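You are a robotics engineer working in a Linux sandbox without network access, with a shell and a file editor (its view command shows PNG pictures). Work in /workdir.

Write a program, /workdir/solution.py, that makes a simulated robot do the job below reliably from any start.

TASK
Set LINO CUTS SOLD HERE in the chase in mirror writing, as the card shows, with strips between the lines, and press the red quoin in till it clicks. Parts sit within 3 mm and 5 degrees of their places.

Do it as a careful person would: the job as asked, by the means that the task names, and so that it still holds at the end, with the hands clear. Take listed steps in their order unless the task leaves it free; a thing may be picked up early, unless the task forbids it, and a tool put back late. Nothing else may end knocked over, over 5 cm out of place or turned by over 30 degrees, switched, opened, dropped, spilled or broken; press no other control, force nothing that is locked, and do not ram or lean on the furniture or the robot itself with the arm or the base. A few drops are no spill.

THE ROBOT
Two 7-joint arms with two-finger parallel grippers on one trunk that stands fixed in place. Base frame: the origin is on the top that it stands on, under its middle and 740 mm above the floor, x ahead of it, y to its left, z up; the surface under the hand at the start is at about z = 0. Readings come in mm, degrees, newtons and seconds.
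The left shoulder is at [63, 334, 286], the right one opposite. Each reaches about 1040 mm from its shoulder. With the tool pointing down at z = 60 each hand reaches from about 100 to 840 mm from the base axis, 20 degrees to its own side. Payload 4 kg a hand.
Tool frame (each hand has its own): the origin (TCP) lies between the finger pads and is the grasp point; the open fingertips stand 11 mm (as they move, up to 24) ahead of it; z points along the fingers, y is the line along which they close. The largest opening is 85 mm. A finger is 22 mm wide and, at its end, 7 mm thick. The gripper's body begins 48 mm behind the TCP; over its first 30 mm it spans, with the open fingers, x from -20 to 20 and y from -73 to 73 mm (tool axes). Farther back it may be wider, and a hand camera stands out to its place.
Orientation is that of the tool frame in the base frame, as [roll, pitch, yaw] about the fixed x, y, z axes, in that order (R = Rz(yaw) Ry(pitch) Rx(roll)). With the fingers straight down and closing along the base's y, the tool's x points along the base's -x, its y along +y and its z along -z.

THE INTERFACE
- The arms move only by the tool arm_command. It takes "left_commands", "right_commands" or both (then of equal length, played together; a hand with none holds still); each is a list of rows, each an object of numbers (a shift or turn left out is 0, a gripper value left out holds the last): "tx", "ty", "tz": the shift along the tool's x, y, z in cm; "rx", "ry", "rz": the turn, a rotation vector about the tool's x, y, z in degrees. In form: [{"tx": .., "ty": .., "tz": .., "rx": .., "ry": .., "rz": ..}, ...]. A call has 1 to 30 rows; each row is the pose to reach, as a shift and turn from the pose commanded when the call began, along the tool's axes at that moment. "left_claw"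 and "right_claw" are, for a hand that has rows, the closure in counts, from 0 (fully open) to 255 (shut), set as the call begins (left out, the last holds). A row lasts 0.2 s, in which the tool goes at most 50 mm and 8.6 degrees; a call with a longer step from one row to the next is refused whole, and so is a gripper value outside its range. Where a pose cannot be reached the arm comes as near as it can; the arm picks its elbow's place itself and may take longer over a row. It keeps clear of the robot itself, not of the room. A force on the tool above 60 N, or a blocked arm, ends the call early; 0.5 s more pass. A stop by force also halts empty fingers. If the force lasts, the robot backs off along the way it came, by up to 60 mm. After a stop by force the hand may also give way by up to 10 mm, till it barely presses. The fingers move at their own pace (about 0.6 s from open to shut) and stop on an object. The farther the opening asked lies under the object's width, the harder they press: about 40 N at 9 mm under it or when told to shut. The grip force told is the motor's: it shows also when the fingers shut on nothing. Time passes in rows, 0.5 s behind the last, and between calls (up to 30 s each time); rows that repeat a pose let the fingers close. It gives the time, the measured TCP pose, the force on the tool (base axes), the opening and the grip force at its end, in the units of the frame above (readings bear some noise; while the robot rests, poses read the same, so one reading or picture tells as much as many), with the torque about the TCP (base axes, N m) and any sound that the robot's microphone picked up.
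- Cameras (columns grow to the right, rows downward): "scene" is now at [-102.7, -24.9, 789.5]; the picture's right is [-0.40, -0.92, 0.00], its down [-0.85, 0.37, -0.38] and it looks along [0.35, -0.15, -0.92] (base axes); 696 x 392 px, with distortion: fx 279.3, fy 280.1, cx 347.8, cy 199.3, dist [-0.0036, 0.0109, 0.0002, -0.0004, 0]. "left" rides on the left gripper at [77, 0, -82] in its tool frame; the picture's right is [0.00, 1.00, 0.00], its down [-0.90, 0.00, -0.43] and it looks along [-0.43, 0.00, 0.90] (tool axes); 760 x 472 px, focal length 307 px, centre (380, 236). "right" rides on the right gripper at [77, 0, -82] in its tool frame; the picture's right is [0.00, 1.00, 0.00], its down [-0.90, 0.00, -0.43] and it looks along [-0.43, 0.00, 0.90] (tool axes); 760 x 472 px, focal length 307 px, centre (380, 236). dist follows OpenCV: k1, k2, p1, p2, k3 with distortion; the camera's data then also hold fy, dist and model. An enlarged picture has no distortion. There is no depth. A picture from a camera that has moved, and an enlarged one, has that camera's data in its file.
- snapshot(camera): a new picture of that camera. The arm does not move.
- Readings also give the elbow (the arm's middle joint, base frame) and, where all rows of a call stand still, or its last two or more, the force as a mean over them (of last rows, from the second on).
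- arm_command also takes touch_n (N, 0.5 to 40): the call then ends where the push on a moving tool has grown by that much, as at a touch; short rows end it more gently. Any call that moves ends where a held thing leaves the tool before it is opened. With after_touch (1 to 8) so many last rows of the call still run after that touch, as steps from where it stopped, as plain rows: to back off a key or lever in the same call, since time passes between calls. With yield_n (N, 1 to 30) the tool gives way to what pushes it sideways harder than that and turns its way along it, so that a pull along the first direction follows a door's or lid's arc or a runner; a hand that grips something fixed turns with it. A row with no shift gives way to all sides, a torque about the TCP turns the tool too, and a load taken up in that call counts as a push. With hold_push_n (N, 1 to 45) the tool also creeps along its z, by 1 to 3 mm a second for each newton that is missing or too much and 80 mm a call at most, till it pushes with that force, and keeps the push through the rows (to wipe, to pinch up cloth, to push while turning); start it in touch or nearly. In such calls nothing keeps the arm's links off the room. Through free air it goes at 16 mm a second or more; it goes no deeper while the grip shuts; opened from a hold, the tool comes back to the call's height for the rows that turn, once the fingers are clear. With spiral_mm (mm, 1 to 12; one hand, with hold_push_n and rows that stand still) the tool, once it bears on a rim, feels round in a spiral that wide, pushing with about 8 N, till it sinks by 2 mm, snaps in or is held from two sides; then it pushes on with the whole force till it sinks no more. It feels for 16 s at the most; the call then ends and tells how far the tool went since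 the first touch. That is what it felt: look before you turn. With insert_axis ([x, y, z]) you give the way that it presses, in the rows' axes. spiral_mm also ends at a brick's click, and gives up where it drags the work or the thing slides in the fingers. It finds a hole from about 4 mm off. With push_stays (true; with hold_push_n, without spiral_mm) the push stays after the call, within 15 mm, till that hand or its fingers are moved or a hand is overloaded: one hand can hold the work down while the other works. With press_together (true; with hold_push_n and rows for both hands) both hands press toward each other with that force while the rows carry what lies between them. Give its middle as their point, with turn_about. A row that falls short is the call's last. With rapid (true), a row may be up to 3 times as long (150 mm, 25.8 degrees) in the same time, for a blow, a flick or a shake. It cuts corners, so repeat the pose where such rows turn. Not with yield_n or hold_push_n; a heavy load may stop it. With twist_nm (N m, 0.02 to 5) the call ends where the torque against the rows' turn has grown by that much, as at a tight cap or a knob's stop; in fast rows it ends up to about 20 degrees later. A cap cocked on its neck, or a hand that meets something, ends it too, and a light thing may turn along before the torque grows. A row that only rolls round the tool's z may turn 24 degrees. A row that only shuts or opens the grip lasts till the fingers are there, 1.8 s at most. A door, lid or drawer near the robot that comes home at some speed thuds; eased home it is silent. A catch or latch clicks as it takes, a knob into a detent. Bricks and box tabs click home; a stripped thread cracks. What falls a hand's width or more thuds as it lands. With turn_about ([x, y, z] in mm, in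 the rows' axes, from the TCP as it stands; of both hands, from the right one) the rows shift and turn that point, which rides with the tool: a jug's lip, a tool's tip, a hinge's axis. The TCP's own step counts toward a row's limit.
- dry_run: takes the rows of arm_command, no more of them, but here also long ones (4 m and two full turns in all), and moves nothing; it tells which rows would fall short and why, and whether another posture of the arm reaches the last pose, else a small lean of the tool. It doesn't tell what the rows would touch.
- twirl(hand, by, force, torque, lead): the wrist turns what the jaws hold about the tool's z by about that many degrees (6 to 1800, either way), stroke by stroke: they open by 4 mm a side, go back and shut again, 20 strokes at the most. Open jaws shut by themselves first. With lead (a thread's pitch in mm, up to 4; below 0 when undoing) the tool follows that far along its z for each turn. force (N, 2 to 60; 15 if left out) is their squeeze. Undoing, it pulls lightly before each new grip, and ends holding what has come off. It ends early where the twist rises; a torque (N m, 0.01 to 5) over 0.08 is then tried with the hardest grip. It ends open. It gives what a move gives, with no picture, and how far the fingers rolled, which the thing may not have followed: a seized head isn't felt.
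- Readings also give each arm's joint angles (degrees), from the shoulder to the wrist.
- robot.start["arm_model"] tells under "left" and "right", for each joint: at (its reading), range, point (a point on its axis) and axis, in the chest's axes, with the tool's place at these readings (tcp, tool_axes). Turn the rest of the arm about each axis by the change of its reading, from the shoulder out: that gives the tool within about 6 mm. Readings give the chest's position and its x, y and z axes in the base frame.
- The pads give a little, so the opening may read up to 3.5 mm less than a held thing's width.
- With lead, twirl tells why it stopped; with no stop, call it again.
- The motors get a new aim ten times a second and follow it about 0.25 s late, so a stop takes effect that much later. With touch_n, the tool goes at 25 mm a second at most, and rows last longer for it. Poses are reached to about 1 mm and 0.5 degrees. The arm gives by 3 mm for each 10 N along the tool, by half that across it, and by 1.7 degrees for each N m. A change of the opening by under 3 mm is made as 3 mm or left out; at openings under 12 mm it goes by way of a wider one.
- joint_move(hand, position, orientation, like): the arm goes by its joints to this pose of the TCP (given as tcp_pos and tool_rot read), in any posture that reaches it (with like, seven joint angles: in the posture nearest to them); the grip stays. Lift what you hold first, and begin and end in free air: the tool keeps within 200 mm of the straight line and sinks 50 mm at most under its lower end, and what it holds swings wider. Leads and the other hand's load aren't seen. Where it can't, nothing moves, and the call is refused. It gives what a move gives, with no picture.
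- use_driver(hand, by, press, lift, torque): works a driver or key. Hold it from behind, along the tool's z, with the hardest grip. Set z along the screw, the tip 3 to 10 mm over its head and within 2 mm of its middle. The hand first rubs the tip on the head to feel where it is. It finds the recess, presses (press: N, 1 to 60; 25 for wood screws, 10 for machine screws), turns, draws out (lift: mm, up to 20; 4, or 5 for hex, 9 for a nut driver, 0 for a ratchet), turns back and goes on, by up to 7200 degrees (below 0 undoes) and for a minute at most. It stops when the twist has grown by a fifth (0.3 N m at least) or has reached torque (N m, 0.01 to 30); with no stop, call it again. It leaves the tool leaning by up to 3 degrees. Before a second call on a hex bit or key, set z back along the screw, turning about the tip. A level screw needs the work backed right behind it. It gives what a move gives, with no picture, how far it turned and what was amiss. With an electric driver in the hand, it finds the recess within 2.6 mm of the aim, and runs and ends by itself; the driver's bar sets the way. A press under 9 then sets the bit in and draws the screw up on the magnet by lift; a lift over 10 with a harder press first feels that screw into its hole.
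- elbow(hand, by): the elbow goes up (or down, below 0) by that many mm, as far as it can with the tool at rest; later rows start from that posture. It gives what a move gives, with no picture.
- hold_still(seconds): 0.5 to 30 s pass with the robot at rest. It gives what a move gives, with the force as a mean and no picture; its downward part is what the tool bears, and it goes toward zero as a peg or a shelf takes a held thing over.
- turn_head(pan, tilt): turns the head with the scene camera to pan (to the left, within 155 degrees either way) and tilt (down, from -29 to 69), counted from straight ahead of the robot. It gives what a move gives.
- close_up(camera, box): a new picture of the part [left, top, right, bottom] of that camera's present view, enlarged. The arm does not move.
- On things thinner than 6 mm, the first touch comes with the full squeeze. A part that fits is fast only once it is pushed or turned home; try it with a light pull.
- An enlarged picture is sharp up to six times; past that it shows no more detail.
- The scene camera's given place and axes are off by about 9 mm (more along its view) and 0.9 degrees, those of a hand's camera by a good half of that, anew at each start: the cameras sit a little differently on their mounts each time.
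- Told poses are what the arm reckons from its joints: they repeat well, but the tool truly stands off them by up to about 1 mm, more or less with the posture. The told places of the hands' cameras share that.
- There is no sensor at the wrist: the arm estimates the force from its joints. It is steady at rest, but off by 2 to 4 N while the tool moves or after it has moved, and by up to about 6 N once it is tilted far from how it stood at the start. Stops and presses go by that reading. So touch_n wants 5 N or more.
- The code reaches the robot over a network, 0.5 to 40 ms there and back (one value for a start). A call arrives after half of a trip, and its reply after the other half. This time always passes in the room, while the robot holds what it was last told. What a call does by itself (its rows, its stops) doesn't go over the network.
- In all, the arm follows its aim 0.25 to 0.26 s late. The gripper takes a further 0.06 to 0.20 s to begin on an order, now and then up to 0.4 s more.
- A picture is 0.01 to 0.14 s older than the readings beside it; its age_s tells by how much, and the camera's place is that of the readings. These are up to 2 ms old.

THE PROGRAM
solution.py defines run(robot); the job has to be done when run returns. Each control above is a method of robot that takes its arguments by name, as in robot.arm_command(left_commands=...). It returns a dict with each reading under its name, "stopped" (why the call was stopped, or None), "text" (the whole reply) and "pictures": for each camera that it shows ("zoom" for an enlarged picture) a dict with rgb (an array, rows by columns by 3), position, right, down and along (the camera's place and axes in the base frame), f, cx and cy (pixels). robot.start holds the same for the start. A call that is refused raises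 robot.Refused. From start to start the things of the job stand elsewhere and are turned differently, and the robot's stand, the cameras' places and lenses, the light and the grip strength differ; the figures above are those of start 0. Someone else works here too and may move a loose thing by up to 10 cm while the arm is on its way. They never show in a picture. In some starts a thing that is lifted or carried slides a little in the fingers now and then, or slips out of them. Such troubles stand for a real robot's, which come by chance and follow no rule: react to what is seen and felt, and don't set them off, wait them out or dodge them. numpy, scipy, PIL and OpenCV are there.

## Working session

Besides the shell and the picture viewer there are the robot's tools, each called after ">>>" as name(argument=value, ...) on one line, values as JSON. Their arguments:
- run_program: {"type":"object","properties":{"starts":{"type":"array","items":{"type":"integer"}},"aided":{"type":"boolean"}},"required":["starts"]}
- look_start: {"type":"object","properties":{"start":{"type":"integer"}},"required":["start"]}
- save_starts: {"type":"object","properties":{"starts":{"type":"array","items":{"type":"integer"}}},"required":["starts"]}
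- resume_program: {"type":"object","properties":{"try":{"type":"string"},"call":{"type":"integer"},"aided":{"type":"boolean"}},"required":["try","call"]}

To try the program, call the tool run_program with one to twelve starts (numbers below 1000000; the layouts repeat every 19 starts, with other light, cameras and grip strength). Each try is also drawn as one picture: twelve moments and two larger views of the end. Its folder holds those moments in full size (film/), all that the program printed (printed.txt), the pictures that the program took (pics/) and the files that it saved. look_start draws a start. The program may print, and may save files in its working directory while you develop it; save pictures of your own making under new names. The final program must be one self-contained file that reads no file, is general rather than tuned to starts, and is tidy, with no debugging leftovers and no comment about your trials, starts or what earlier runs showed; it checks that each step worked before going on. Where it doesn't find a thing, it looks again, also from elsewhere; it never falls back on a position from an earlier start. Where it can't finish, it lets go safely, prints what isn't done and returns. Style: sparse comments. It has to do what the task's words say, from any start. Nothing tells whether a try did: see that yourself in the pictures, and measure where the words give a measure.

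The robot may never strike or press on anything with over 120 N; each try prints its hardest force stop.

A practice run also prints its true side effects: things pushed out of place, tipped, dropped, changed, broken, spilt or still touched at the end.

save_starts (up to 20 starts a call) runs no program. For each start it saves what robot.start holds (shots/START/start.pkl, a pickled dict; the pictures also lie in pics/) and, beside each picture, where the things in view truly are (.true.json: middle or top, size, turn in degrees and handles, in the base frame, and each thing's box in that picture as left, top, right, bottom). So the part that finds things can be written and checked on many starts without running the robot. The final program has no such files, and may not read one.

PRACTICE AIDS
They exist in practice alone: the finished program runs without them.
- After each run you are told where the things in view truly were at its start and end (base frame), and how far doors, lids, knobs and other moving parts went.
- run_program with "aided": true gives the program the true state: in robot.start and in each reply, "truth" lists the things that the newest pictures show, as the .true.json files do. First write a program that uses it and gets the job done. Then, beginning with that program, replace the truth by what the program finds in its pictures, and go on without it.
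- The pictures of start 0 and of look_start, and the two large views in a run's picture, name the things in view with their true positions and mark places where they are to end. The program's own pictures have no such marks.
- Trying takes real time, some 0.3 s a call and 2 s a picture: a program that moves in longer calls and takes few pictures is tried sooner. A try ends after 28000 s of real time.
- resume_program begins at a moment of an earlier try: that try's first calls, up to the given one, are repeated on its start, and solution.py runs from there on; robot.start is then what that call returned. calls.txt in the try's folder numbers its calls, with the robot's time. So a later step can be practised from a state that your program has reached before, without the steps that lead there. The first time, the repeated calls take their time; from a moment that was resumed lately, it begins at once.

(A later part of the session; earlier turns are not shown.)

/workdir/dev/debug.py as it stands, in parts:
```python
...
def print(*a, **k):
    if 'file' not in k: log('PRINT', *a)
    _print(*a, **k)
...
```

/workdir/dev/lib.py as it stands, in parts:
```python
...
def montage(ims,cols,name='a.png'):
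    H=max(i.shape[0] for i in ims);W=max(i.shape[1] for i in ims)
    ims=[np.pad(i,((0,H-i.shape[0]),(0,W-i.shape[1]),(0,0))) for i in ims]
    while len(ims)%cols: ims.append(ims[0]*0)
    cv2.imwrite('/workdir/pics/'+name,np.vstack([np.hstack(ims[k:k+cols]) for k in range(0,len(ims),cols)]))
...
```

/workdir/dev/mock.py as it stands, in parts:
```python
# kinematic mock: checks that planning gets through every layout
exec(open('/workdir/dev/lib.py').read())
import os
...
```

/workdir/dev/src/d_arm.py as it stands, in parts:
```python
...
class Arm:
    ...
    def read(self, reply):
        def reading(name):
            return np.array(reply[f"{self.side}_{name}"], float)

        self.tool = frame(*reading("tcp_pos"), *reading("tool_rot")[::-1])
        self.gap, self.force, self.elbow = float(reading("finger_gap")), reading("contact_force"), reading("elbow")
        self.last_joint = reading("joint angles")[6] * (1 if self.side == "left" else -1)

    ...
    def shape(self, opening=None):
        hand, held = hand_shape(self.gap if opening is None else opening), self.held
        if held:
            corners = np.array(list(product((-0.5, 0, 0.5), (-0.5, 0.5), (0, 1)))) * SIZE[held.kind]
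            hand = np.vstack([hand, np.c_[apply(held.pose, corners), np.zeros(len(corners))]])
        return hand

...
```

```bash
cd /workdir; cat >> dev/lib.py <<'E'
def picmap(run):
    calls=[int(l.split()[0]) for l in open(f'/workdir/runs/{run}/calls.txt') if l.split()[-1] in('snapshot','close_up')]
    files=sorted([f for f in glob.glob(f'/workdir/runs/{run}/pics/*.png') if not f.split('/')[-1].startswith('000')],key=lambda f:int(f.split('/')[-1].split('_')[0]))
    return dict(zip(calls,files))
E
cat > dev/p.py <<'E'
exec(open('/workdir/dev/lib.py').read())
# usage: p.py cols scale run:call,call,...  (nearest picture at or after the call)
ims=[]
for a in sys.argv[3:]:
    run,cs=a.split(':'); run=glob.glob(f'/workdir/runs/{run.replace("/","_start")}')[0].split('/')[-1]; M=picmap(run)
    for c in cs.split(','):
        c=min(k for k in M if k>=int(c)); im=cv2.imread(M[c]); s=float(sys.argv[2])*760/im.shape[1]; im=cv2.resize(im,None,fx=s,fy=s,interpolation=cv2.INTER_AREA if s<1 else cv2.INTER_CUBIC)
        cv2.putText(im,f'{run} {c} {M[c].split("/")[-1][:-4]}',(4,14),0,0.45,(0,255,255),1); ims.append(im)
montage(ims,int(sys.argv[1]))
E
python3 dev/p.py 2 1 015/2:453,464 015/1:294,324
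```

```text
(no output)
```

View /workdir/pics/a.png

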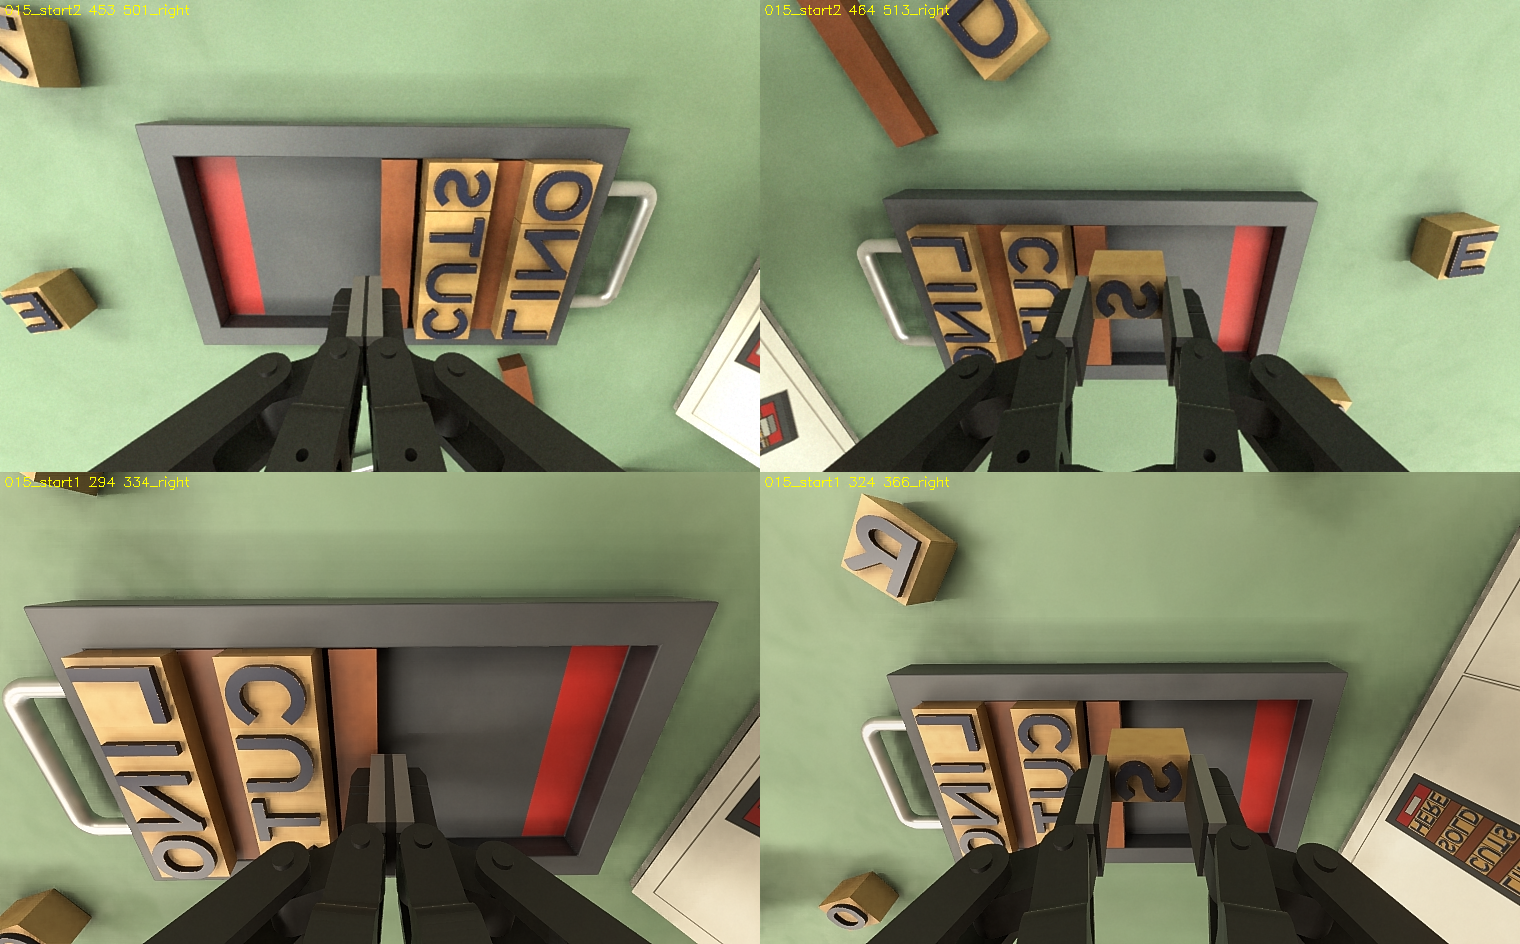

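```bash
cd /workdir; for s in 0 1 2 5; do echo == $s; grep -B1 -A2 "'touch_n': 9" runs/015_start$s/log.txt | cut -c1-170; done; grep -n -A14 "def push_strip" dev/v1_debug.py;  grep -B1 -A2 -E "'touch_n': (9|8)\}.*gap 0" runs/010_start6/log.txt | cut -c1-170
```

```text
== 0
[232 328s]     l 13 {'touch_n': 10} [268.8, -77.7, 34.7] [179.8, 0.3, -94.9] F [-1.4, -1.4, 1.7] gap 0.0 q [ 51  43 -18 103  20  37  14] 
[233 331s]     l 7 {'touch_n': 9} [269.0, -77.7, 34.7] [179.5, 0.4, -95.1] F [-8.7, -1.2, 2.6] gap 0.0 q [ 51  43 -18 102  20  38  15] 
[234 333s]     l 9  [267.7, -76.8, 75.2] [179.9, 0.4, -94.9] F [1.4, -0.3, 0.0] gap 0.0 q [ 50  39 -20 102  18  43  16] 
[235 334s]   fit see_chase [ 0.07 -0.06  0.21  0.19 -0.19 -0.02] 0.95
--
[326 470s]     r 13 {'touch_n': 10} [222.1, -74.9, 35.6] [180.0, 0.0, 85.0] F [-3.3, -0.2, 3.3] gap 0.0 q [ 63  31   8 133 -14  16  42] 
[327 473s]     r 7 {'touch_n': 9} [227.5, -76.0, 35.6] [180.0, 0.0, 85.0] F [-1.6, 0.1, 2.9] gap 0.0 q [ 62  31   8 133 -13  17  42] 
[328 475s]     r 9  [223.1, -76.0, 76.6] [180.0, 0.0, 85.0] F [-0.6, -1.2, -1.2] gap 0.0 q [ 67  24  13 132 -12  26  41] 
[329 476s]   fit see_chase [-0.07 -0.29  0.04  0.28  0.21  0.03] 0.94
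== 1
[167 224s]     l 13 {'touch_n': 10} [301.0, 95.1, 34.8] [179.8, -0.3, -88.8] F [2.1, 1.8, -1.9] gap 0.0 q [ 40  33  -5 127   6  20  38] 
[168 227s]     l 7 {'touch_n': 9} [300.7, 95.0, 35.2] [-179.6, -0.4, -88.6] F [9.8, 3.3, -1.9] gap 0.0 q [ 41  33  -4 127   7  20  38] 
[169 229s]     l 9  [300.5, 95.7, 76.8] [179.8, -0.3, -88.8] F [-0.9, 1.5, -3.5] gap 0.0 q [ 39  27  -7 125   6  28  39] 
[170 230s]   fit see_chase [ 0.   -0.06 -0.21 -0.01  0.16  0.05] 0.98
--
[291 410s]     r 13 {'touch_n': 10} [346.1, 96.0, 35.0] [179.2, 0.0, 90.9] F [0.8, 3.6, 0.8] gap 0.0 q [ 65  46  14  93 -14  42  46] 
[292 414s]     r 7 {'touch_n': 9} [345.6, 95.7, 35.5] [178.8, -0.1, 90.9] F [7.6, 4.1, 0.0] gap 0.0 q [ 66  46  15  94 -15  42  47] 
[293 416s]     r 9  [343.5, 95.8, 42.1] [179.3, 0.2, 91.0] F [-1.4, 3.8, 2.9] gap 0.0 q [ 66  46  15  93 -15  44  47] {'stopped': 'stopped in row 5 (right hand): the forc
[294 417s]   fit see_chase [-0.01 -0.34 -0.19  0.12 -0.03 -0.02] 0.96
== 2
[333 409s]     r 13 {'touch_n': 10} [508.7, 24.5, 34.6] [-179.9, 0.0, 179.2] F [0.8, -1.5, -0.3] gap 0.0 q [ 34  52  -8  78   9  50 135] 
[334 411s]     r 7 {'touch_n': 9} [508.7, 24.8, 34.8] [-179.4, -0.1, 179.0] F [-0.5, -8.3, 1.5] gap 0.0 q [ 34  53  -8  77   9  51 134] 
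[335 413s]     r 9  [508.5, 24.8, 76.9] [180.0, 0.1, 179.2] F [1.6, 1.1, -2.3] gap 0.0 q [ 33  49  -9  76   9  56 135] 
[336 414s]   fit see_chase [-0.11 -0.45  0.02  0.33  0.33  0.06] 0.98
--
[450 579s]     r 14 {'touch_n': 10} [507.0, -21.7, 33.8] [-179.8, -0.2, 179.0] F [-0.1, -1.4, 0.8] gap 0.0 q [ 25  51 -16  84  17  48 132] 
[451 582s]     r 7 {'touch_n': 9} [507.2, -21.3, 33.9] [-179.4, -0.3, 178.8] F [-1.4, -8.3, 3.3] gap 0.0 q [ 26  51 -16  84  17  48 131] 
[452 585s]     r 9  [507.2, -20.8, 76.1] [180.0, -0.1, 179.0] F [0.0, 0.0, -1.5] gap 0.0 q [ 24  47 -18  83  16  53 132] 
[453 586s]   fit see_chase [-0.12 -0.07 -0.02  0.09  0.33  0.01] 0.99
--
[695 933s]     r 13 {'touch_n': 10} [504.8, -67.1, 34.9] [179.8, -0.2, -0.9] F [0.1, -2.5, -1.2] gap 0.0 q [ 24  47 -11  91  12  43 -41] 
[696 938s]     r 7 {'touch_n': 9} [504.8, -66.6, 34.9] [179.3, -0.1, -1.1] F [-0.6, -9.2, -0.5] gap 0.0 q [ 24  47 -11  90  12  44 -42] 
[697 941s]     r 9  [504.7, -66.3, 76.5] [179.9, -0.2, -0.9] F [0.1, 0.2, -1.6] gap 0.0 q [ 24  43 -12  90  11  48 -40] 
[698 942s]   fit see_chase [ 0.08 -0.08 -0.04  0.2  -0.39  0.07] 0.94
== 5
[177 263s]     r 13 {'touch_n': 10} [348.1, -313.6, 34.7] [179.8, 0.1, 86.3] F [-4.2, -0.4, 1.8] gap 0.0 q [ -9  32 -16 135  32  16  51] 
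[178 265s]     r 7 {'touch_n': 9} [348.6, -313.6, 34.8] [-179.7, 0.1, 86.3] F [-10.0, 0.9, 4.0] gap 0.0 q [-10  32 -17 135  31  17  51] 
[179 267s]     r 9  [348.1, -313.7, 76.1] [179.8, 0.1, 86.3] F [-1.2, 0.9, -1.3] gap 0.0 q [-17  25 -25 133  25  26  57] 
[180 268s]   fit see_chase [-0.08 -1.05 -0.29  0.57  0.28  0.05] 0.98
--
[292 434s]     l 13 {'touch_n': 10} [301.0, -312.2, 35.8] [-179.5, 0.1, -94.0] F [-3.1, 0.7, 3.7] gap 0.0 q [ 67  68 -10  42  10  71  20] 
[293 436s]     l 7 {'touch_n': 9} [305.3, -313.0, 36.0] [-179.5, 0.2, -94.0] F [-3.8, 0.3, 3.9] gap 0.0 q [ 66  68 -10  40  10  72  21] 
[294 438s]     l 9  [301.6, -312.3, 77.0] [-179.4, 0.2, -94.0] F [-0.1, -0.9, -2.0] gap 0.0 q [ 67  66 -10  39  10  76  21] 
[295 439s]   fit see_chase [-0.2   0.05  0.07  0.02 -0.15  0.2 ] 0.91
--
[455 687s]     l 13 {'touch_n': 10} [255.6, -309.1, 36.3] [-180.0, 0.1, -93.7] F [-4.4, -0.4, 2.3] gap 0.0 q [72 64 -3 48  3 67 20] 
[456 690s]     l 7 {'touch_n': 9} [261.5, -309.3, 36.0] [-180.0, 0.1, -93.7] F [-4.0, -0.4, 2.8] gap 0.0 q [71 65 -3 48  3 68 20] 
[457 693s]     l 9  [256.6, -308.6, 76.9] [-180.0, 0.1, -93.7] F [-0.2, -0.8, -1.9] gap 0.0 q [72 62 -3 47  3 72 20] 
[458 694s]   fit see_chase [-0.09 -0.12  0.11  0.31  0.28 -0.02] 0.87
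1182:    def push_strip(self, arm, slot):
1183-        """Slides the strip up to the line with the shut fingers."""
1184-        yaw = 0 if abs(wrap(state_of(arm.aim)[3] - yaw_of(self.room.chase))) < 90 else 180
1185-
1186-        def tips(back, z):
1187-            return self.room.chase @ frame(0, slot.y - 15 - back, z, yaw) @ DOWN @ frame(z=-fingertip(0))
1188-
1189-        arm.follow(arm.line([tips(slot.setback + 6, 30)], 6), 0)
1190-        if arm.follow(arm.line([tips(slot.setback + 6, BED + 4), tips(4, BED + 4)], 4), touch_n=10)["stopped"]:
1191-            raise Trouble("the strip does not slide")
1192-        arm.follow(arm.line([tips(-1.2, BED + 4)], 1), touch_n=9)
1193-        arm.follow(arm.line([tips(4, BED + 4), tips(4, HOVER + 10)], 8))
1194-
1195-    def press_quoin(self, arm, slot):
1196-        yaw = 0 if abs(wrap(state_of(arm.aim)[3] - yaw_of(self.room.chase))) < 90 else 180
[158 209s]     l 13 {'touch_n': 10} [348.0, 129.9, 34.6] [-179.8, -0.2, -80.6] F [-1.9, -0.2, 2.5] gap 0.0 q [ 40  34   7 125 -11  22  57] 
[159 212s]     l 7 {'touch_n': 9} [348.3, 130.0, 34.8] [179.5, -0.1, -80.7] F [-9.3, -4.0, 3.0] gap 0.0 q [ 39  34   7 124 -11  23  57] 
[160 214s]     l 9  [348.2, 129.6, 76.3] [-179.9, -0.2, -80.7] F [-1.6, 0.2, -0.6] gap 0.0 q [ 41  28   9 123  -8  30  55] 
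[161 215s]   fit see_chase [ 0.1   0.11  0.28  0.12 -0.2  -0.  ] 0.98
--
[284 384s]     r 14 {'touch_n': 10} [305.6, 121.7, 35.7] [-179.9, 0.0, 100.6] F [-4.2, -1.3, 2.9] gap 0.0 q [58 46 -5 92  5 42 35] 
[285 387s]     r 7 {'touch_n': 9} [309.0, 122.4, 35.7] [-179.8, 0.0, 100.6] F [-6.6, -1.9, 4.3] gap 0.0 q [58 46 -5 91  5 43 35] 
[286 389s]     r 9  [305.8, 121.4, 76.7] [180.0, 0.0, 100.6] F [0.0, -1.7, -0.4] gap 0.0 q [58 42 -6 90  5 48 35] 
[287 389s]   fit see_chase [-0.06  0.13  0.02 -0.12  0.12 -0.01] 0.94
--
[401 551s]     l 13 {'touch_n': 10} [257.6, 114.6, 34.7] [-180.0, -0.1, 99.1] F [-1.4, 0.2, 0.8] gap 0.0 q [  59   31   15  135  -28   17 -118] 
[402 556s]     l 7 {'touch_n': 9} [258.1, 114.8, 34.8] [-179.5, -0.2, 98.9] F [-8.7, -1.7, 1.5] gap 0.0 q [  58   31   15  135  -28   17 -117] 
[403 559s]     l 9  [257.4, 114.0, 76.5] [180.0, 0.0, 99.1] F [0.0, 0.3, -0.5] gap 0.0 q [  66   24   24  134  -22   26 -123] 
[404 559s]   fit see_chase [-0.18 -0.03  0.19  0.36  0.29  0.06] 0.89
```

```bash
cd /workdir; python3 dev/p.py 3 0.8 015/0:235,329 015/2:336,698 015/5:180,295 015/1:170 015/5:458 015/0:446
```

```text
(no output)
```

View /workdir/pics/a.png

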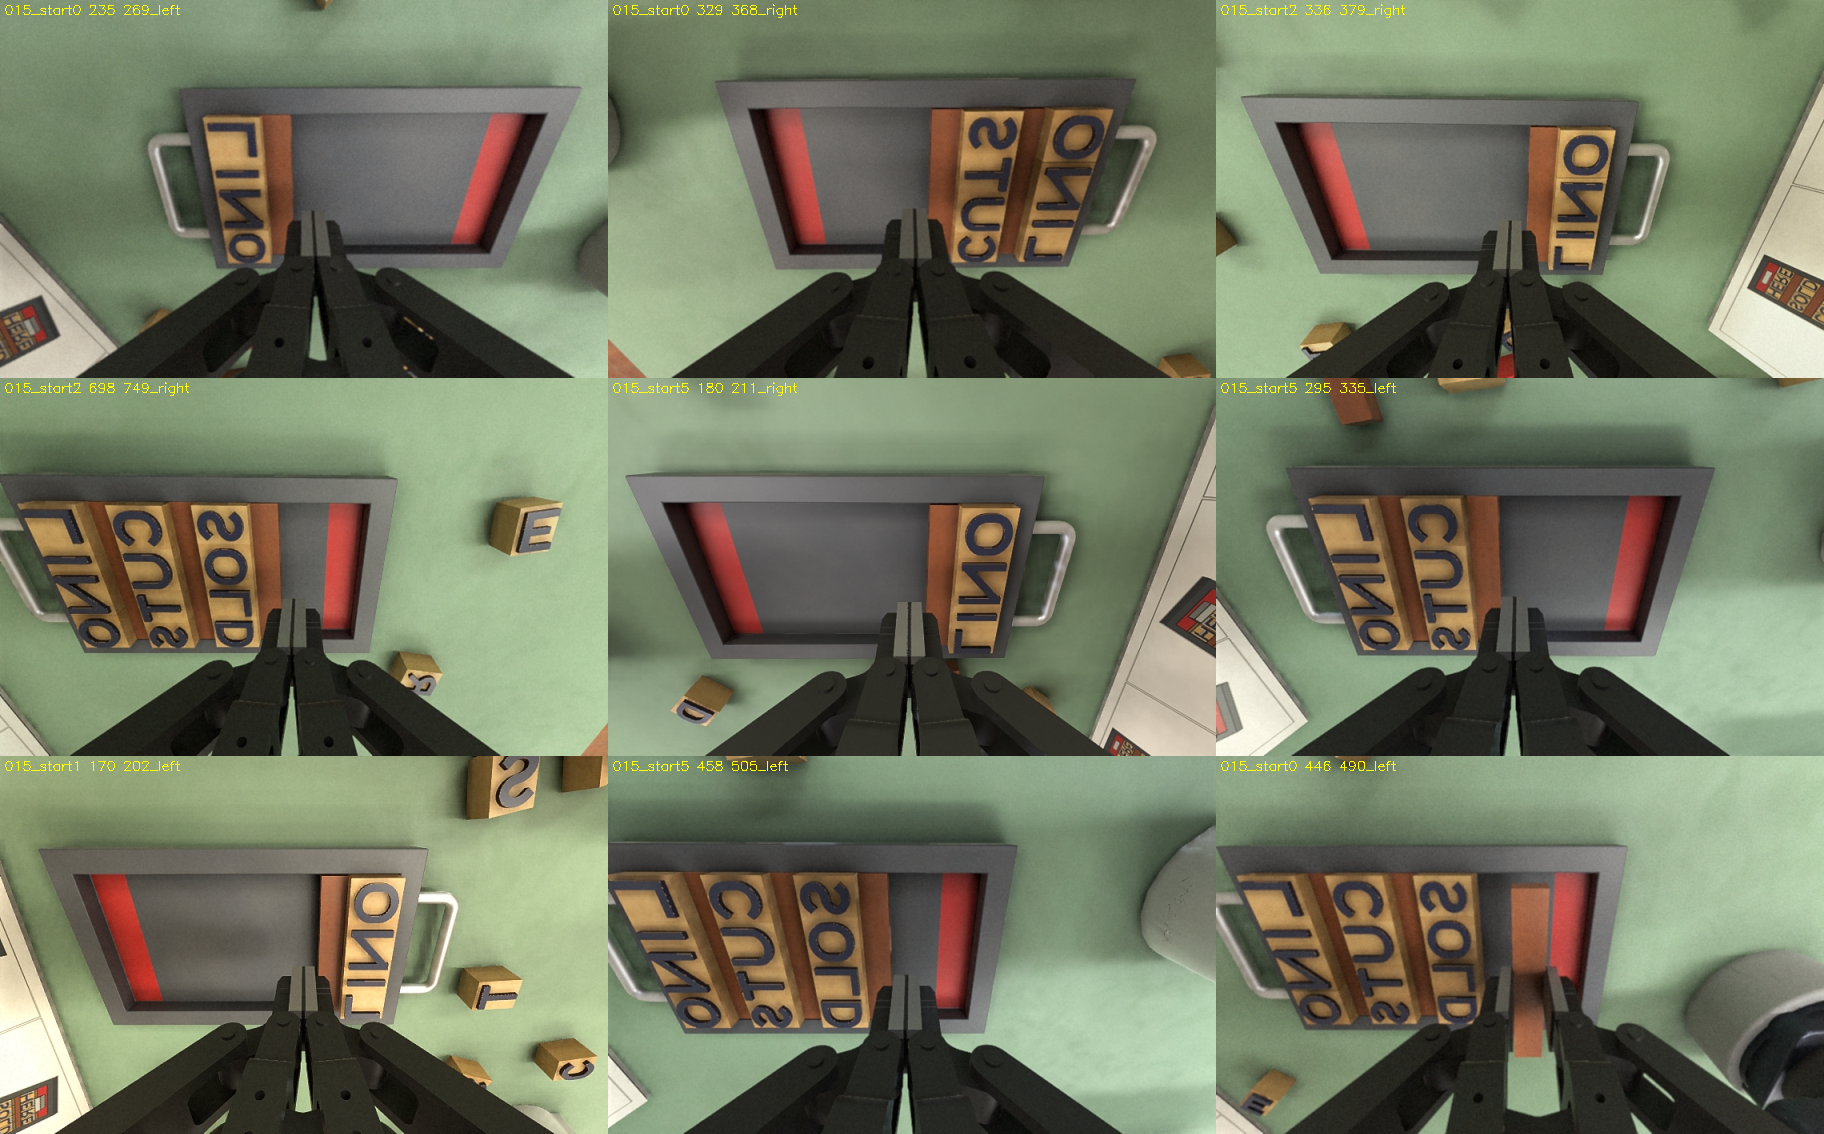

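```bash
cd /workdir; awk -F'[][ ]' '$2>=584 && $2<=596' runs/015_start5/log.txt | cut -c1-200;  awk -F'[][ ]' '$2>=1035' runs/015_start5/log.txt | cut -c1-200; grep -E "look_around ->" runs/015_start2/log.txt | cut -c1-420 | sed -n '1,4p;$p'; python3 dev/p.py 2 1 015/5:592,593,1040 015/2:786
```

```text
[584 890s]     elbow [ 46  56 -19  61  18  66  56] [424.8, -174.5, 90.4] 
[585 891s] approach -> True [ 426.4 -173.     0.  -120.3]
[586 892s]     l 3  [425.9, -173.9, 76.3] [-180.0, 0.1, -120.1] F [-0.3, -0.7, 0.2] gap 34.9 q [ 46  56 -19  62  18  64  56] 
[587 893s]     l 8 {'touch_n': 8} [426.3, -173.5, 48.0] [-180.0, 0.1, -120.1] F [-0.5, -0.4, 2.1] gap 34.9 q [ 46  58 -19  63  18  61  55] 
[588 894s]     l 3 {'left_claw': 255} [426.4, -173.5, 48.0] [180.0, 0.1, -120.6] F [-0.2, -0.8, 2.1] gap 12.2 q [ 46  58 -19  63  18  61  56] 
[588 894s] place quoin
[589 895s]   HELD first quoin [-0.99 -0.05 -0.   -0.    0.   -0.08] [0.79]
[590 897s]     l 5  [426.3, -172.6, 88.7] [180.0, 0.1, -120.5] F [0.2, -1.1, -0.5] gap 12.2 q [ 45  56 -20  62  18  66  56] 
[591 899s]     l 9  [223.6, -305.7, 89.2] [-179.8, -0.3, -94.3] F [0.6, -0.4, -1.6] gap 12.2 q [ 71  59 -13  51  12  70  13] 
[592 900s]   fit see_chase [-0.04 -0.01  0.24 -0.06  0.42 -0.07] 0.9
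[593 901s]   HELD later quoin [-0.19  0.03 -0.16  0.01  0.08 -0.13] [0.77, 0.77, 0.77, 0.48, 0.48, 0.48, 0.25, 0.0]
[594 902s]     l 3  [224.0, -306.6, 80.2] [179.6, 0.2, -93.8] F [0.4, -0.1, -0.1] gap 12.2 q [ 71  61 -13  50  11  71  13] 
[595 915s]     l 21 {'touch_n': 12} [226.4, -310.5, 68.3] [179.8, 5.0, -93.8] F [-0.8, -0.8, -1.6] gap 12.2 q [ 73  66 -12  39  12  80  14] {'stopped': "stopped in row 17 (left hand): the force on the
[595 915s] PRINT Trying again: the quoin met something on its way in.
[595 915s] empty_hand 
[596 920s]     l 4  [226.1, -310.8, 95.1] [179.8, 4.9, -93.8] F [-1.1, -1.1, -0.9] gap 12.2 q [ 73  65 -12  37  12  84  14] 
[1035 1775s]     l 14 {'left_claw': 148} [236.4, 185.3, 232.9] [-179.6, 0.3, -6.9] F [1.3, 1.3, 0.5] gap 35.8 q [-16  -7 -49 125  -6  60 -23] 
[1036 1779s]     l 13 {'left_claw': 148} [324.4, -175.5, 89.8] [179.9, 0.0, 0.2] F [0.7, 1.0, 1.7] gap 35.8 q [ 46  52 -33  76  30  61 -83] 
[1037 1779s]     elbow [ 60  47  -5  76   4  56 -66] [323.9, -175.1, 90.2] 
[1038 1780s] approach -> True [ 326.2 -175.4    0.     0.1]
[1039 1781s]     l 3  [325.3, -175.3, 75.9] [-180.0, 0.0, 0.1] F [0.4, 0.0, 1.7] gap 35.8 q [ 60  48  -5  77   4  55 -66] 
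[1040 1782s]     l 8 {'touch_n': 8} [325.5, -175.4, 48.2] [179.9, 0.0, 0.1] F [1.2, -0.6, 0.9] gap 35.8 q [ 60  51  -5  78   5  52 -66] 
[1041 1783s]     l 3 {'left_claw': 255} [325.4, -175.4, 48.1] [179.9, 0.0, 0.1] F [0.9, -0.6, 0.8] gap 12.2 q [ 60  51  -5  78   5  52 -66] 
[1041 1783s] place quoin
[1042 1783s]   HELD first quoin [-1.09  0.01 -0.   -0.    0.    0.17] [0.77]
[1043 1785s]     l 5  [325.3, -175.4, 90.7] [179.9, 0.0, 0.1] F [1.6, -0.8, -1.3] gap 12.2 q [ 60  47  -5  76   4  57 -65] 
[1044 1787s]     l 15  [224.4, -304.4, 90.1] [-179.9, 0.1, -93.7] F [2.5, -0.7, 0.4] gap 12.2 q [ 67  61 -25  50  23  73   7] 
[1045 1788s]   fit see_chase [-0.13 -0.04  0.29 -0.04  0.47  0.01] 0.84
[1046 1789s]   HELD later quoin [-0.28 -0.37  0.14 -0.18  0.08  0.03] [0.79, 0.79, 0.77, 0.63, 0.5, 0.5, 0.0, 0.0]
[1047 1790s]     l 3  [223.5, -306.5, 79.6] [-180.0, 0.1, -94.1] F [2.5, -0.9, 0.7] gap 12.2 q [ 67  62 -25  50  23  72   8] 
[1048 1806s]     l 21 {'touch_n': 12} [226.6, -306.0, 59.6] [180.0, 0.5, -93.7] F [-0.1, 5.9, 3.4] gap 12.2 q [ 67  64 -24  50  23  70   7] 
[1049 1809s]     l 3 {'left_claw': 195} [226.6, -306.0, 59.3] [180.0, 0.5, -93.7] F [1.2, -1.0, 1.2] gap 19.8 q [ 67  64 -24  50  23  70   7] 
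[1050 1810s]     l 2  [226.3, -308.7, 66.2] [180.0, 0.0, -93.7] F [0.6, -0.7, -0.2] gap 19.8 q [ 67  63 -24  50  23  71   8] 
[1051 1811s]     l 6 {'left_claw': 255} [226.5, -308.9, 75.1] [180.0, 0.0, -93.7] F [1.0, -0.7, -0.2] gap 0.0 q [ 67  63 -24  49  23  72   8] 
[1052 1814s]     l 12 {'touch_n': 6} [226.6, -309.0, 61.1] [180.0, 0.0, -93.7] F [0.4, -0.6, 4.9] gap 0.0 q [ 67  64 -24  50  23  70   8] 
[1053 1820s]     l 12 {'hold_push_n': 18, 'insert_axis': [0.0016362455648079716, -1.2688126005684468e-06, 0.9999986613485249]} [226.6, -309.1, 60.9] [-179.9, -0.1, -93.7] F [-0.8, 4.1, 18.9] gap 0.0 q
[1054 1827s]     l 12 {'hold_push_n': 27, 'insert_axis': [-0.0017453283658983086, 0.00174532570761188, 0.9999969538288953]} [226.8, -309.2, 60.6] [-179.9, -0.1, -93.7] F [-1.5, 7.7, 27.2] gap 0.0 q [ 
[1055 1834s]     l 12 {'hold_push_n': 36, 'insert_axis': [-0.0017453283658983086, 0.00174532570761188, 0.9999969538288953]} [226.3, -309.1, 59.8] [-179.9, 0.0, -93.7] F [-2.4, 13.6, 35.3] gap 0.0 q [ 
[1056 1836s]     l 3  [226.3, -309.1, 59.9] [180.0, 0.0, -93.7] F [0.4, 0.7, 8.1] gap 0.0 q [ 67  64 -24  50  23  70   8] 
[1057 1837s]   fit see_chase [-0.09  0.06  0.38  0.04  0.45 -0.07] 0.97
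[1057 1837s]   SET 80 [ 0.   -1.79  0.08] 0.65
[1058 1839s]     l 6 {'left_claw': 1} [311.8, -273.1, 138.3] [-179.8, -15.1, -94.1] F [3.4, -0.6, -0.5] gap 85.1 q [ 49  50 -30  70  20  52  16] 
[1059 1840s]     elbow [ 58  47 -12  71   2  50  28] [311.8, -273.2, 138.0] 
[1060 1841s]   fit see_chase [ 0.    0.02  0.08 -0.01 -0.03  0.  ] 1.0
[1060 1841s]   SET 107 [-0.06  0.4  -0.07] 0.89
[1060 1841s]   fit see_chase [ 0.    0.02  0.08 -0.01 -0.03  0.  ] 1.0
[1060 1841s]   SET 70 [-0.12 -0.53  0.25] 0.93
[1060 1841s]   fit see_chase [ 0.    0.02  0.08 -0.01 -0.03  0.  ] 1.0
[1060 1841s]   SET 168 [-0.35  0.36  0.05] 0.92
[1060 1841s]   fit see_chase [ 0.    0.02  0.08 -0.01 -0.03  0.  ] 1.0
[1060 1841s]   SET 140 [-0.66  0.22 -1.17] 0.88
[1060 1841s]   fit see_chase [ 0.    0.02  0.08 -0.01 -0.03  0.  ] 1.0
[1060 1841s]   SET 152 [ 0.14 -0.37  0.03] 0.52
[1060 1841s]   fit see_chase [ 0.    0.02  0.08 -0.01 -0.03  0.  ] 1.0
[1060 1841s]   SET 116 [-0.18 -0.04  0.5 ] 1.0
[1060 1841s]   fit see_chase [ 0.    0.02  0.08 -0.01 -0.03  0.  ] 1.0
[1060 1841s]   SET 139 [-0.22 -0.41 -0.25] 0.96
[1060 1841s]   fit see_chase [ 0.    0.02  0.08 -0.01 -0.03  0.  ] 1.0
[1060 1841s]   SET 106 [-0.43 -0.16  0.42] 0.99
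[1060 1841s]   fit see_chase [ 0.    0.02  0.08 -0.01 -0.03  0.  ] 1.0
[1060 1841s]   SET 120 [-0.54 -0.01  3.  ] 0.95
[1060 1841s]   fit see_chase [ 0.    0.02  0.08 -0.01 -0.03  0.  ] 1.0
[1060 1841s]   SET 152 [0.28 0.4  0.06] 0.76
[1060 1841s]   fit see_chase [ 0.    0.02  0.08 -0.01 -0.03  0.  ] 1.0
[1060 1841s]   SET 120 [-0.07 -0.41  1.63] 0.99
[1060 1841s]   fit see_chase [ 0.    0.02  0.08 -0.01 -0.03  0.  ] 1.0
[1060 1841s]   SET 140 [-0.34 -0.36  0.07] 0.98
[1060 1841s]   fit see_chase [ 0.    0.02  0.08 -0.01 -0.03  0.  ] 1.0
[1060 1841s]   SET 107 [-0.5  -0.3  -0.23] 1.0
[1060 1841s]   fit see_chase [ 0.    0.02  0.08 -0.01 -0.03  0.  ] 1.0
[1060 1841s]   SET 159 [-0.79 -0.36  0.18] 1.0
[1060 1841s]   fit see_chase [ 0.    0.02  0.08 -0.01 -0.03  0.  ] 1.0
[1060 1841s]   SET 152 [ 0.16 -2.47  0.63] 0.42
[1060 1841s]   fit see_chase [ 0.    0.02  0.08 -0.01 -0.03  0.  ] 1.0
[1060 1841s]   SET 162 [-0.07 -0.67 -0.37] 1.0
[1060 1841s]   fit see_chase [ 0.    0.02  0.08 -0.01 -0.03  0.  ] 1.0
[1060 1841s]   SET 156 [-0.2  -0.6   0.18] 0.9
[1060 1841s]   fit see_chase [ 0.    0.02  0.08 -0.01 -0.03  0.  ] 1.0
[1060 1841s]   SET 154 [-0.7  -0.9  -0.24] 0.93
[1060 1841s]   fit see_chase [ 0.    0.02  0.08 -0.01 -0.03  0.  ] 1.0
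[1060 1841s]   SET 156 [-1.42 -0.63  0.43] 0.89
[1060 1841s]   fit see_chase [ 0.    0.02  0.08 -0.01 -0.03  0.  ] 1.0
[1060 1841s]   SET 80 [-0.76 -1.4   0.07] 0.68
[1061 1843s]     l 13 {'left_claw': 1} [265.6, -303.6, 121.3] [-179.8, 0.1, -34.0] F [1.5, -0.3, 1.1] gap 85.1 q [ 74  59   6  44  -5  77 -36] 
[1062 1844s]   fit see_chase [ 0.02  0.04  0.06 -0.03  0.05 -0.  ] 1.0
[1062 1844s]   SET 152 [ 0.03 -2.26  1.54] 0.36
[1063 1845s]     l 11 {'left_claw': 1} [291.9, -296.9, 117.6] [173.1, -5.0, -100.0] F [1.8, -1.0, 0.9] gap 85.1 q [ 62  60 -10  45   0  75  33] 
[1064 1847s]     l 10 {'left_claw': 1} [313.8, -292.0, 115.4] [179.9, -15.0, -153.9] F [2.1, -0.4, 0.1] gap 85.1 q [ 54  63 -24  43   6  76  88] 
[1065 1848s]   fit see_chase [-0.    0.04  0.09 -0.03 -0.04  0.  ] 1.0
[1065 1848s]   SET 152 [ 0.14 -0.06 -0.01] 0.89
[1066 1850s]     l 16  [251.8, 18.4, 212.9] [170.6, 3.3, -44.1] F [2.3, -2.0, 1.0] gap 85.1 q [ 49  16  -1 108 -11  59  -1] 
[1067 1852s]     l 16  [188.7, 339.4, 314.3] [-177.0, 3.1, 69.3] F [1.6, -2.1, 1.2] gap 85.1 q [ 25 -25  18 122   5  85 -79] 
[1068 1852s]     elbow [ 10 -23  10 122   2  84 -70] [189.1, 339.0, 314.2] 
[1069 1854s]     l 15  [135.4, 610.2, 399.8] [-179.8, 0.2, 164.9] F [2.3, -1.3, 0.6] gap 85.1 q [-22  -7  47  94   5  91 -96] 
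[1069 1854s] PRINT Done.
[46 57s] look_around -> 17 L(633,168,145) D(647,26,34) L(792,3,16) I(716,-113,102) T(665,-154,-171) O(739,-187,121) strip(367,67,12) C(372,143,126) U(367,8,148) strip(157,104,136) S(272,-8,121) S(240,-76,168) E(194,-99,21) O(894,88,158) N(346,-53,66) R(412,-167,169) E(543,-210,100) unclear [[716.0, 10.0], [744.0, -44.0], [638.0, 90.0], [684.0, 106.0], [632.0, 94.0], [600.0, 78.0], [588.0, 228.0], [428.0, 226.0]]
[53 64s] look_around -> 18 L(633,168,145) D(640,28,34) L(787,5,16) I(710,-113,103) T(665,-154,-171) O(739,-187,121) strip(367,67,12) C(372,143,126) U(367,8,148) strip(157,104,136) S(272,-8,121) S(240,-76,168) E(194,-99,21) O(892,90,158) N(346,-53,66) R(412,-167,169) E(543,-210,100) strip(644,95,19) unclear [[726.0, -20.0]]
[65 81s] look_around -> 18 L(631,167,145) D(645,24,34) L(790,1,16) I(715,-116,102) T(664,-157,-171) O(738,-191,121) strip(367,67,12) C(372,143,126) U(367,8,148) strip(157,104,136) S(272,-8,121) S(240,-76,168) E(194,-99,21) O(892,90,158) N(346,-53,66) R(412,-167,169) E(543,-210,100) strip(646,91,19) unclear [[714.0, 10.0], [744.0, -48.0], [948.0, -374.0], [794.0, 318.0], [974.0, -374.0]]
[75 94s] look_around -> 18 L(631,172,145) D(644,27,35) L(790,1,16) I(715,-116,102) T(664,-157,-171) O(738,-191,121) strip(367,67,12) C(367,147,126) U(362,11,147) strip(157,104,136) S(272,-8,121) S(240,-76,168) E(194,-99,21) O(896,89,157) N(346,-53,66) R(412,-167,169) E(543,-210,100) strip(646,95,19) unclear [[716.0, 6.0]]
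[1035 1305s] look_around -> 0  unclear []
```

View /workdir/pics/a.png

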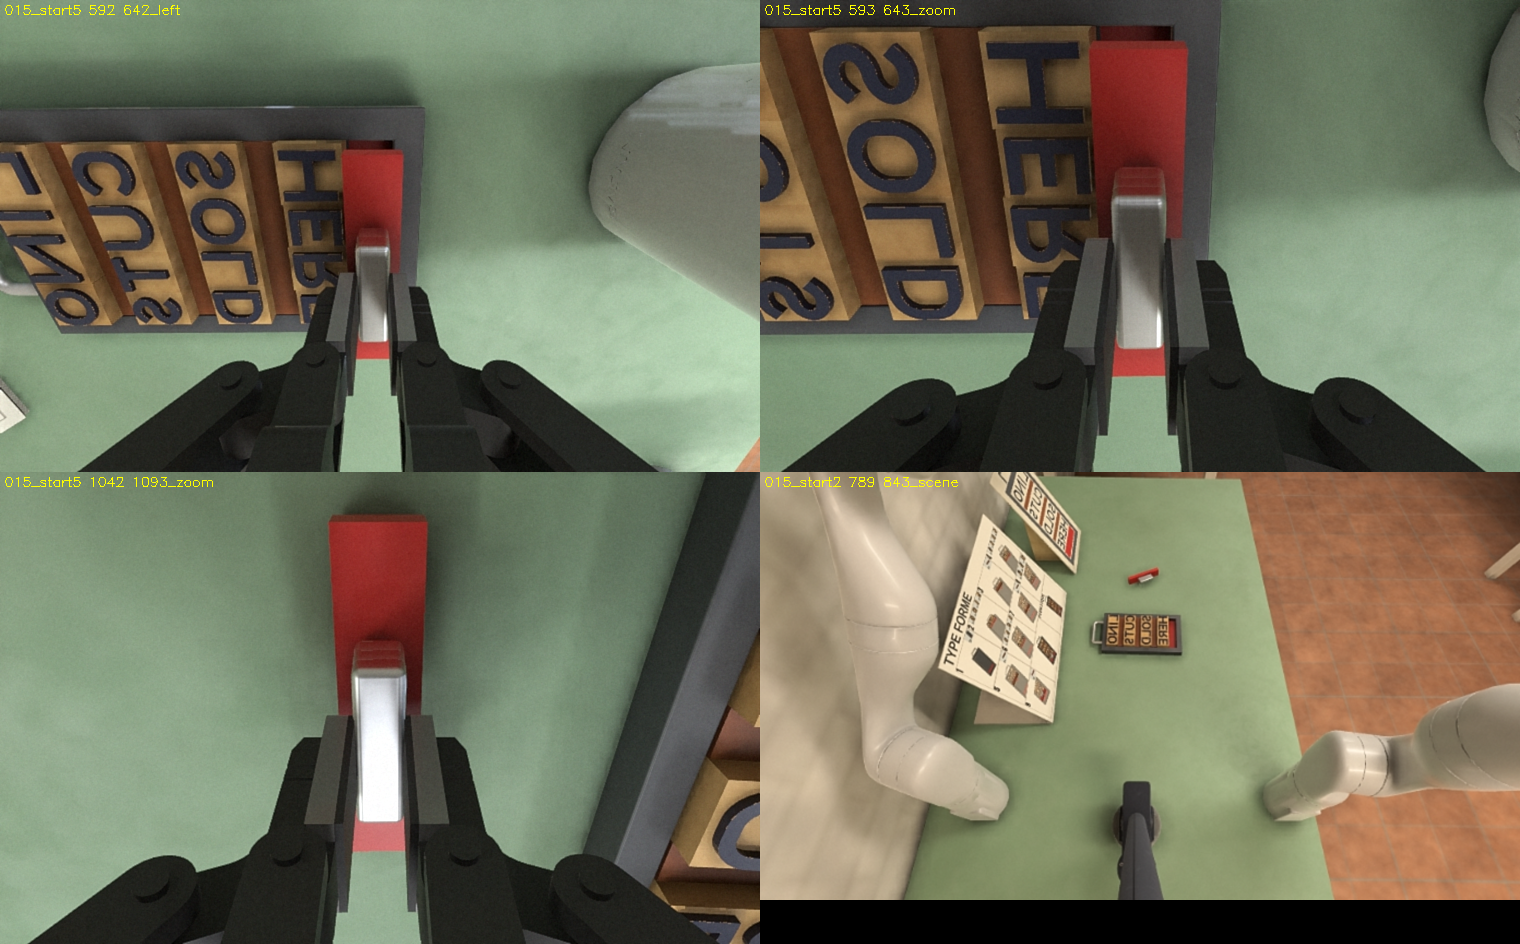

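```bash
cd /workdir; grep -h -E "HELD.*quoin" runs/010_start6/log.txt; grep -h "HELD first quoin" runs/015_start5/log.txt | awk '{print $7,$8}' | tr '\n' ';'; grep -h "HELD first strip" runs/015_start*/log.txt | cut -c1-90; cat > /tmp/x.py <<'E'
exec(open('/workdir/dev/lib.py').read())
M=picmap('015_start5'); a=cv2.imread(M[1042])[20:200,300:460]; a=cv2.resize(a,None,fx=3,fy=3,interpolation=cv2.INTER_CUBIC)
M2=picmap('015_start2'); print([(k,v[-14:]) for k,v in M2.items() if 36<k<80 or 786<k<800])
ims=[a]+[cv2.imread(M[k]) for k in (585,)]
ks=[k for k in M2 if 46<k<54]
ims+=[cv2.imread(M2[k]) for k in ks[:3]]+[cv2.imread(M2[790])]
montage(ims,3)
E
python3 /tmp/x.py
```

```text
[544 763s]   HELD first quoin [ 1.06 -0.64 -0.    0.   -0.    0.51] [0.77]
[551 775s]   HELD later quoin [ 1.38  2.76 -0.07  0.22  0.06  0.04] [0.73, 0.74, 0.74, 0.4, 0.4, 0.4, 0.0, 0.0]
-0.05 -0.;0.08 -0.;-0.22 -0.;0.57 -0.;0.11 -0.;0.36 -0.;-0.15 -0.;-0.15 -0.;0.02 -0.;0.4 -0.;-0.53 -0.;-0.33 -0.;0.64 -0.;0.4 -0.;0.22 -0.;0.49 -0.;0.27 -0.;0.01 -0.;[220 310s]   HELD first strip [-0.24 -0.16  0.    0.    0.    0.09] [0.98]
[315 449s]   HELD first strip [-0.25 -0.38  0.    0.   -0.    0.06] [1.0]
[441 648s]   HELD first strip [ 0.49  0.38  0.   -0.    0.   -0.21] [1.0]
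[156 208s]   HELD first strip [-0.31 -0.44  0.   -0.   -0.    0.58] [1.0]
[280 393s]   HELD first strip [-0.3  -0.28  0.   -0.    0.   -0.  ] [1.0]
[322 392s]   HELD first strip [ 0.12 -0.52  0.   -0.   -0.    0.19] [1.0]
[436 555s]   HELD first strip [ 0.07 -0.27  0.   -0.   -0.    0.21] [1.0]
[684 912s]   HELD first strip [0.15 0.39 0.   0.   0.   0.74] [1.0]
[166 243s]   HELD first strip [-0.83 -0.63  0.    0.    0.   -0.51] [0.86]
[280 413s]   HELD first strip [ 0.33  0.2   0.    0.    0.   -0.03] [1.0]
[444 667s]   HELD first strip [ 0.43  0.43  0.    0.    0.   -0.06] [1.0]
[(37, 's/047_zoom.png'), (38, '/048_scene.png'), (39, '/049_scene.png'), (40, 's/050_zoom.png'), (41, 's/051_zoom.png'), (42, 's/052_zoom.png'), (43, 's/053_zoom.png'), (44, 's/054_zoom.png'), (45, 's/055_zoom.png'), (46, 's/056_zoom.png'), (47, '/057_scene.png'), (52, 's/063_left.png'), (53, 's/064_zoom.png'), (62, '/076_right.png'), (63, 's/077_zoom.png'), (64, 's/078_zoom.png'), (65, 's/079_zoom.png'), (74, 's/090_left.png'), (75, 's/091_zoom.png'), (789, '/843_scene.png'), (792, '/846_right.png'), (793, '/847_right.png'), (794, 's/848_zoom.png'), (798, '/852_scene.png'), (799, 's/853_zoom.png')]Traceback (most recent call last):
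  File "/tmp/x.py", line 6, in <module>
    ims+=[cv2.imread(M2[k]) for k in ks[:3]]+[cv2.imread(M2[790])]
                                                         ~~^^^^^
KeyError: 790
```

View /workdir/pics/a.png

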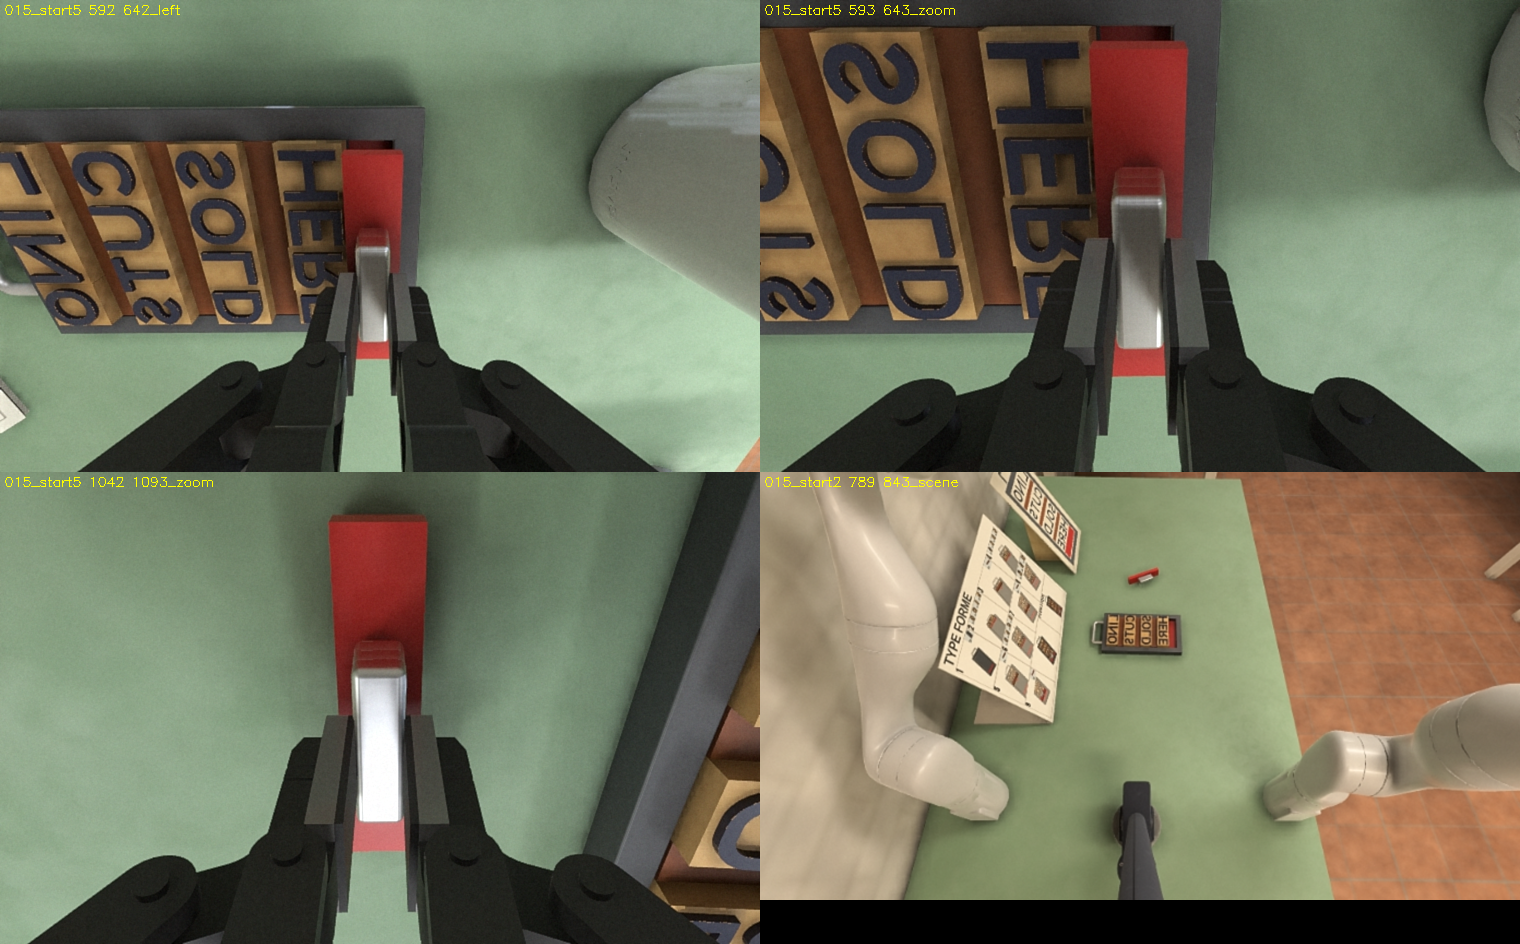

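```bash
cd /workdir; cat > /tmp/x.py <<'E'
exec(open('/workdir/dev/lib.py').read())
M=picmap('015_start5'); a=cv2.imread(M[1042])[20:180,280:480]; a=cv2.resize(a,None,fx=3,fy=3,interpolation=cv2.INTER_CUBIC)
M2=picmap('015_start2')
ims=[a]+[cv2.imread(M[k]) for k in (585,)]+[cv2.imread(M2[k]) for k in (53,794)]
montage(ims,2)
E
python3 /tmp/x.py; python3 - <<'E'
import json,glob
for f in glob.glob('/workdir/shots/*/pics/*.true.json'):
    for x in json.load(open(f))['things']:
        if 'quoin' in x['name']: print(x); raise SystemExit
E
```

```text
(no output)
```

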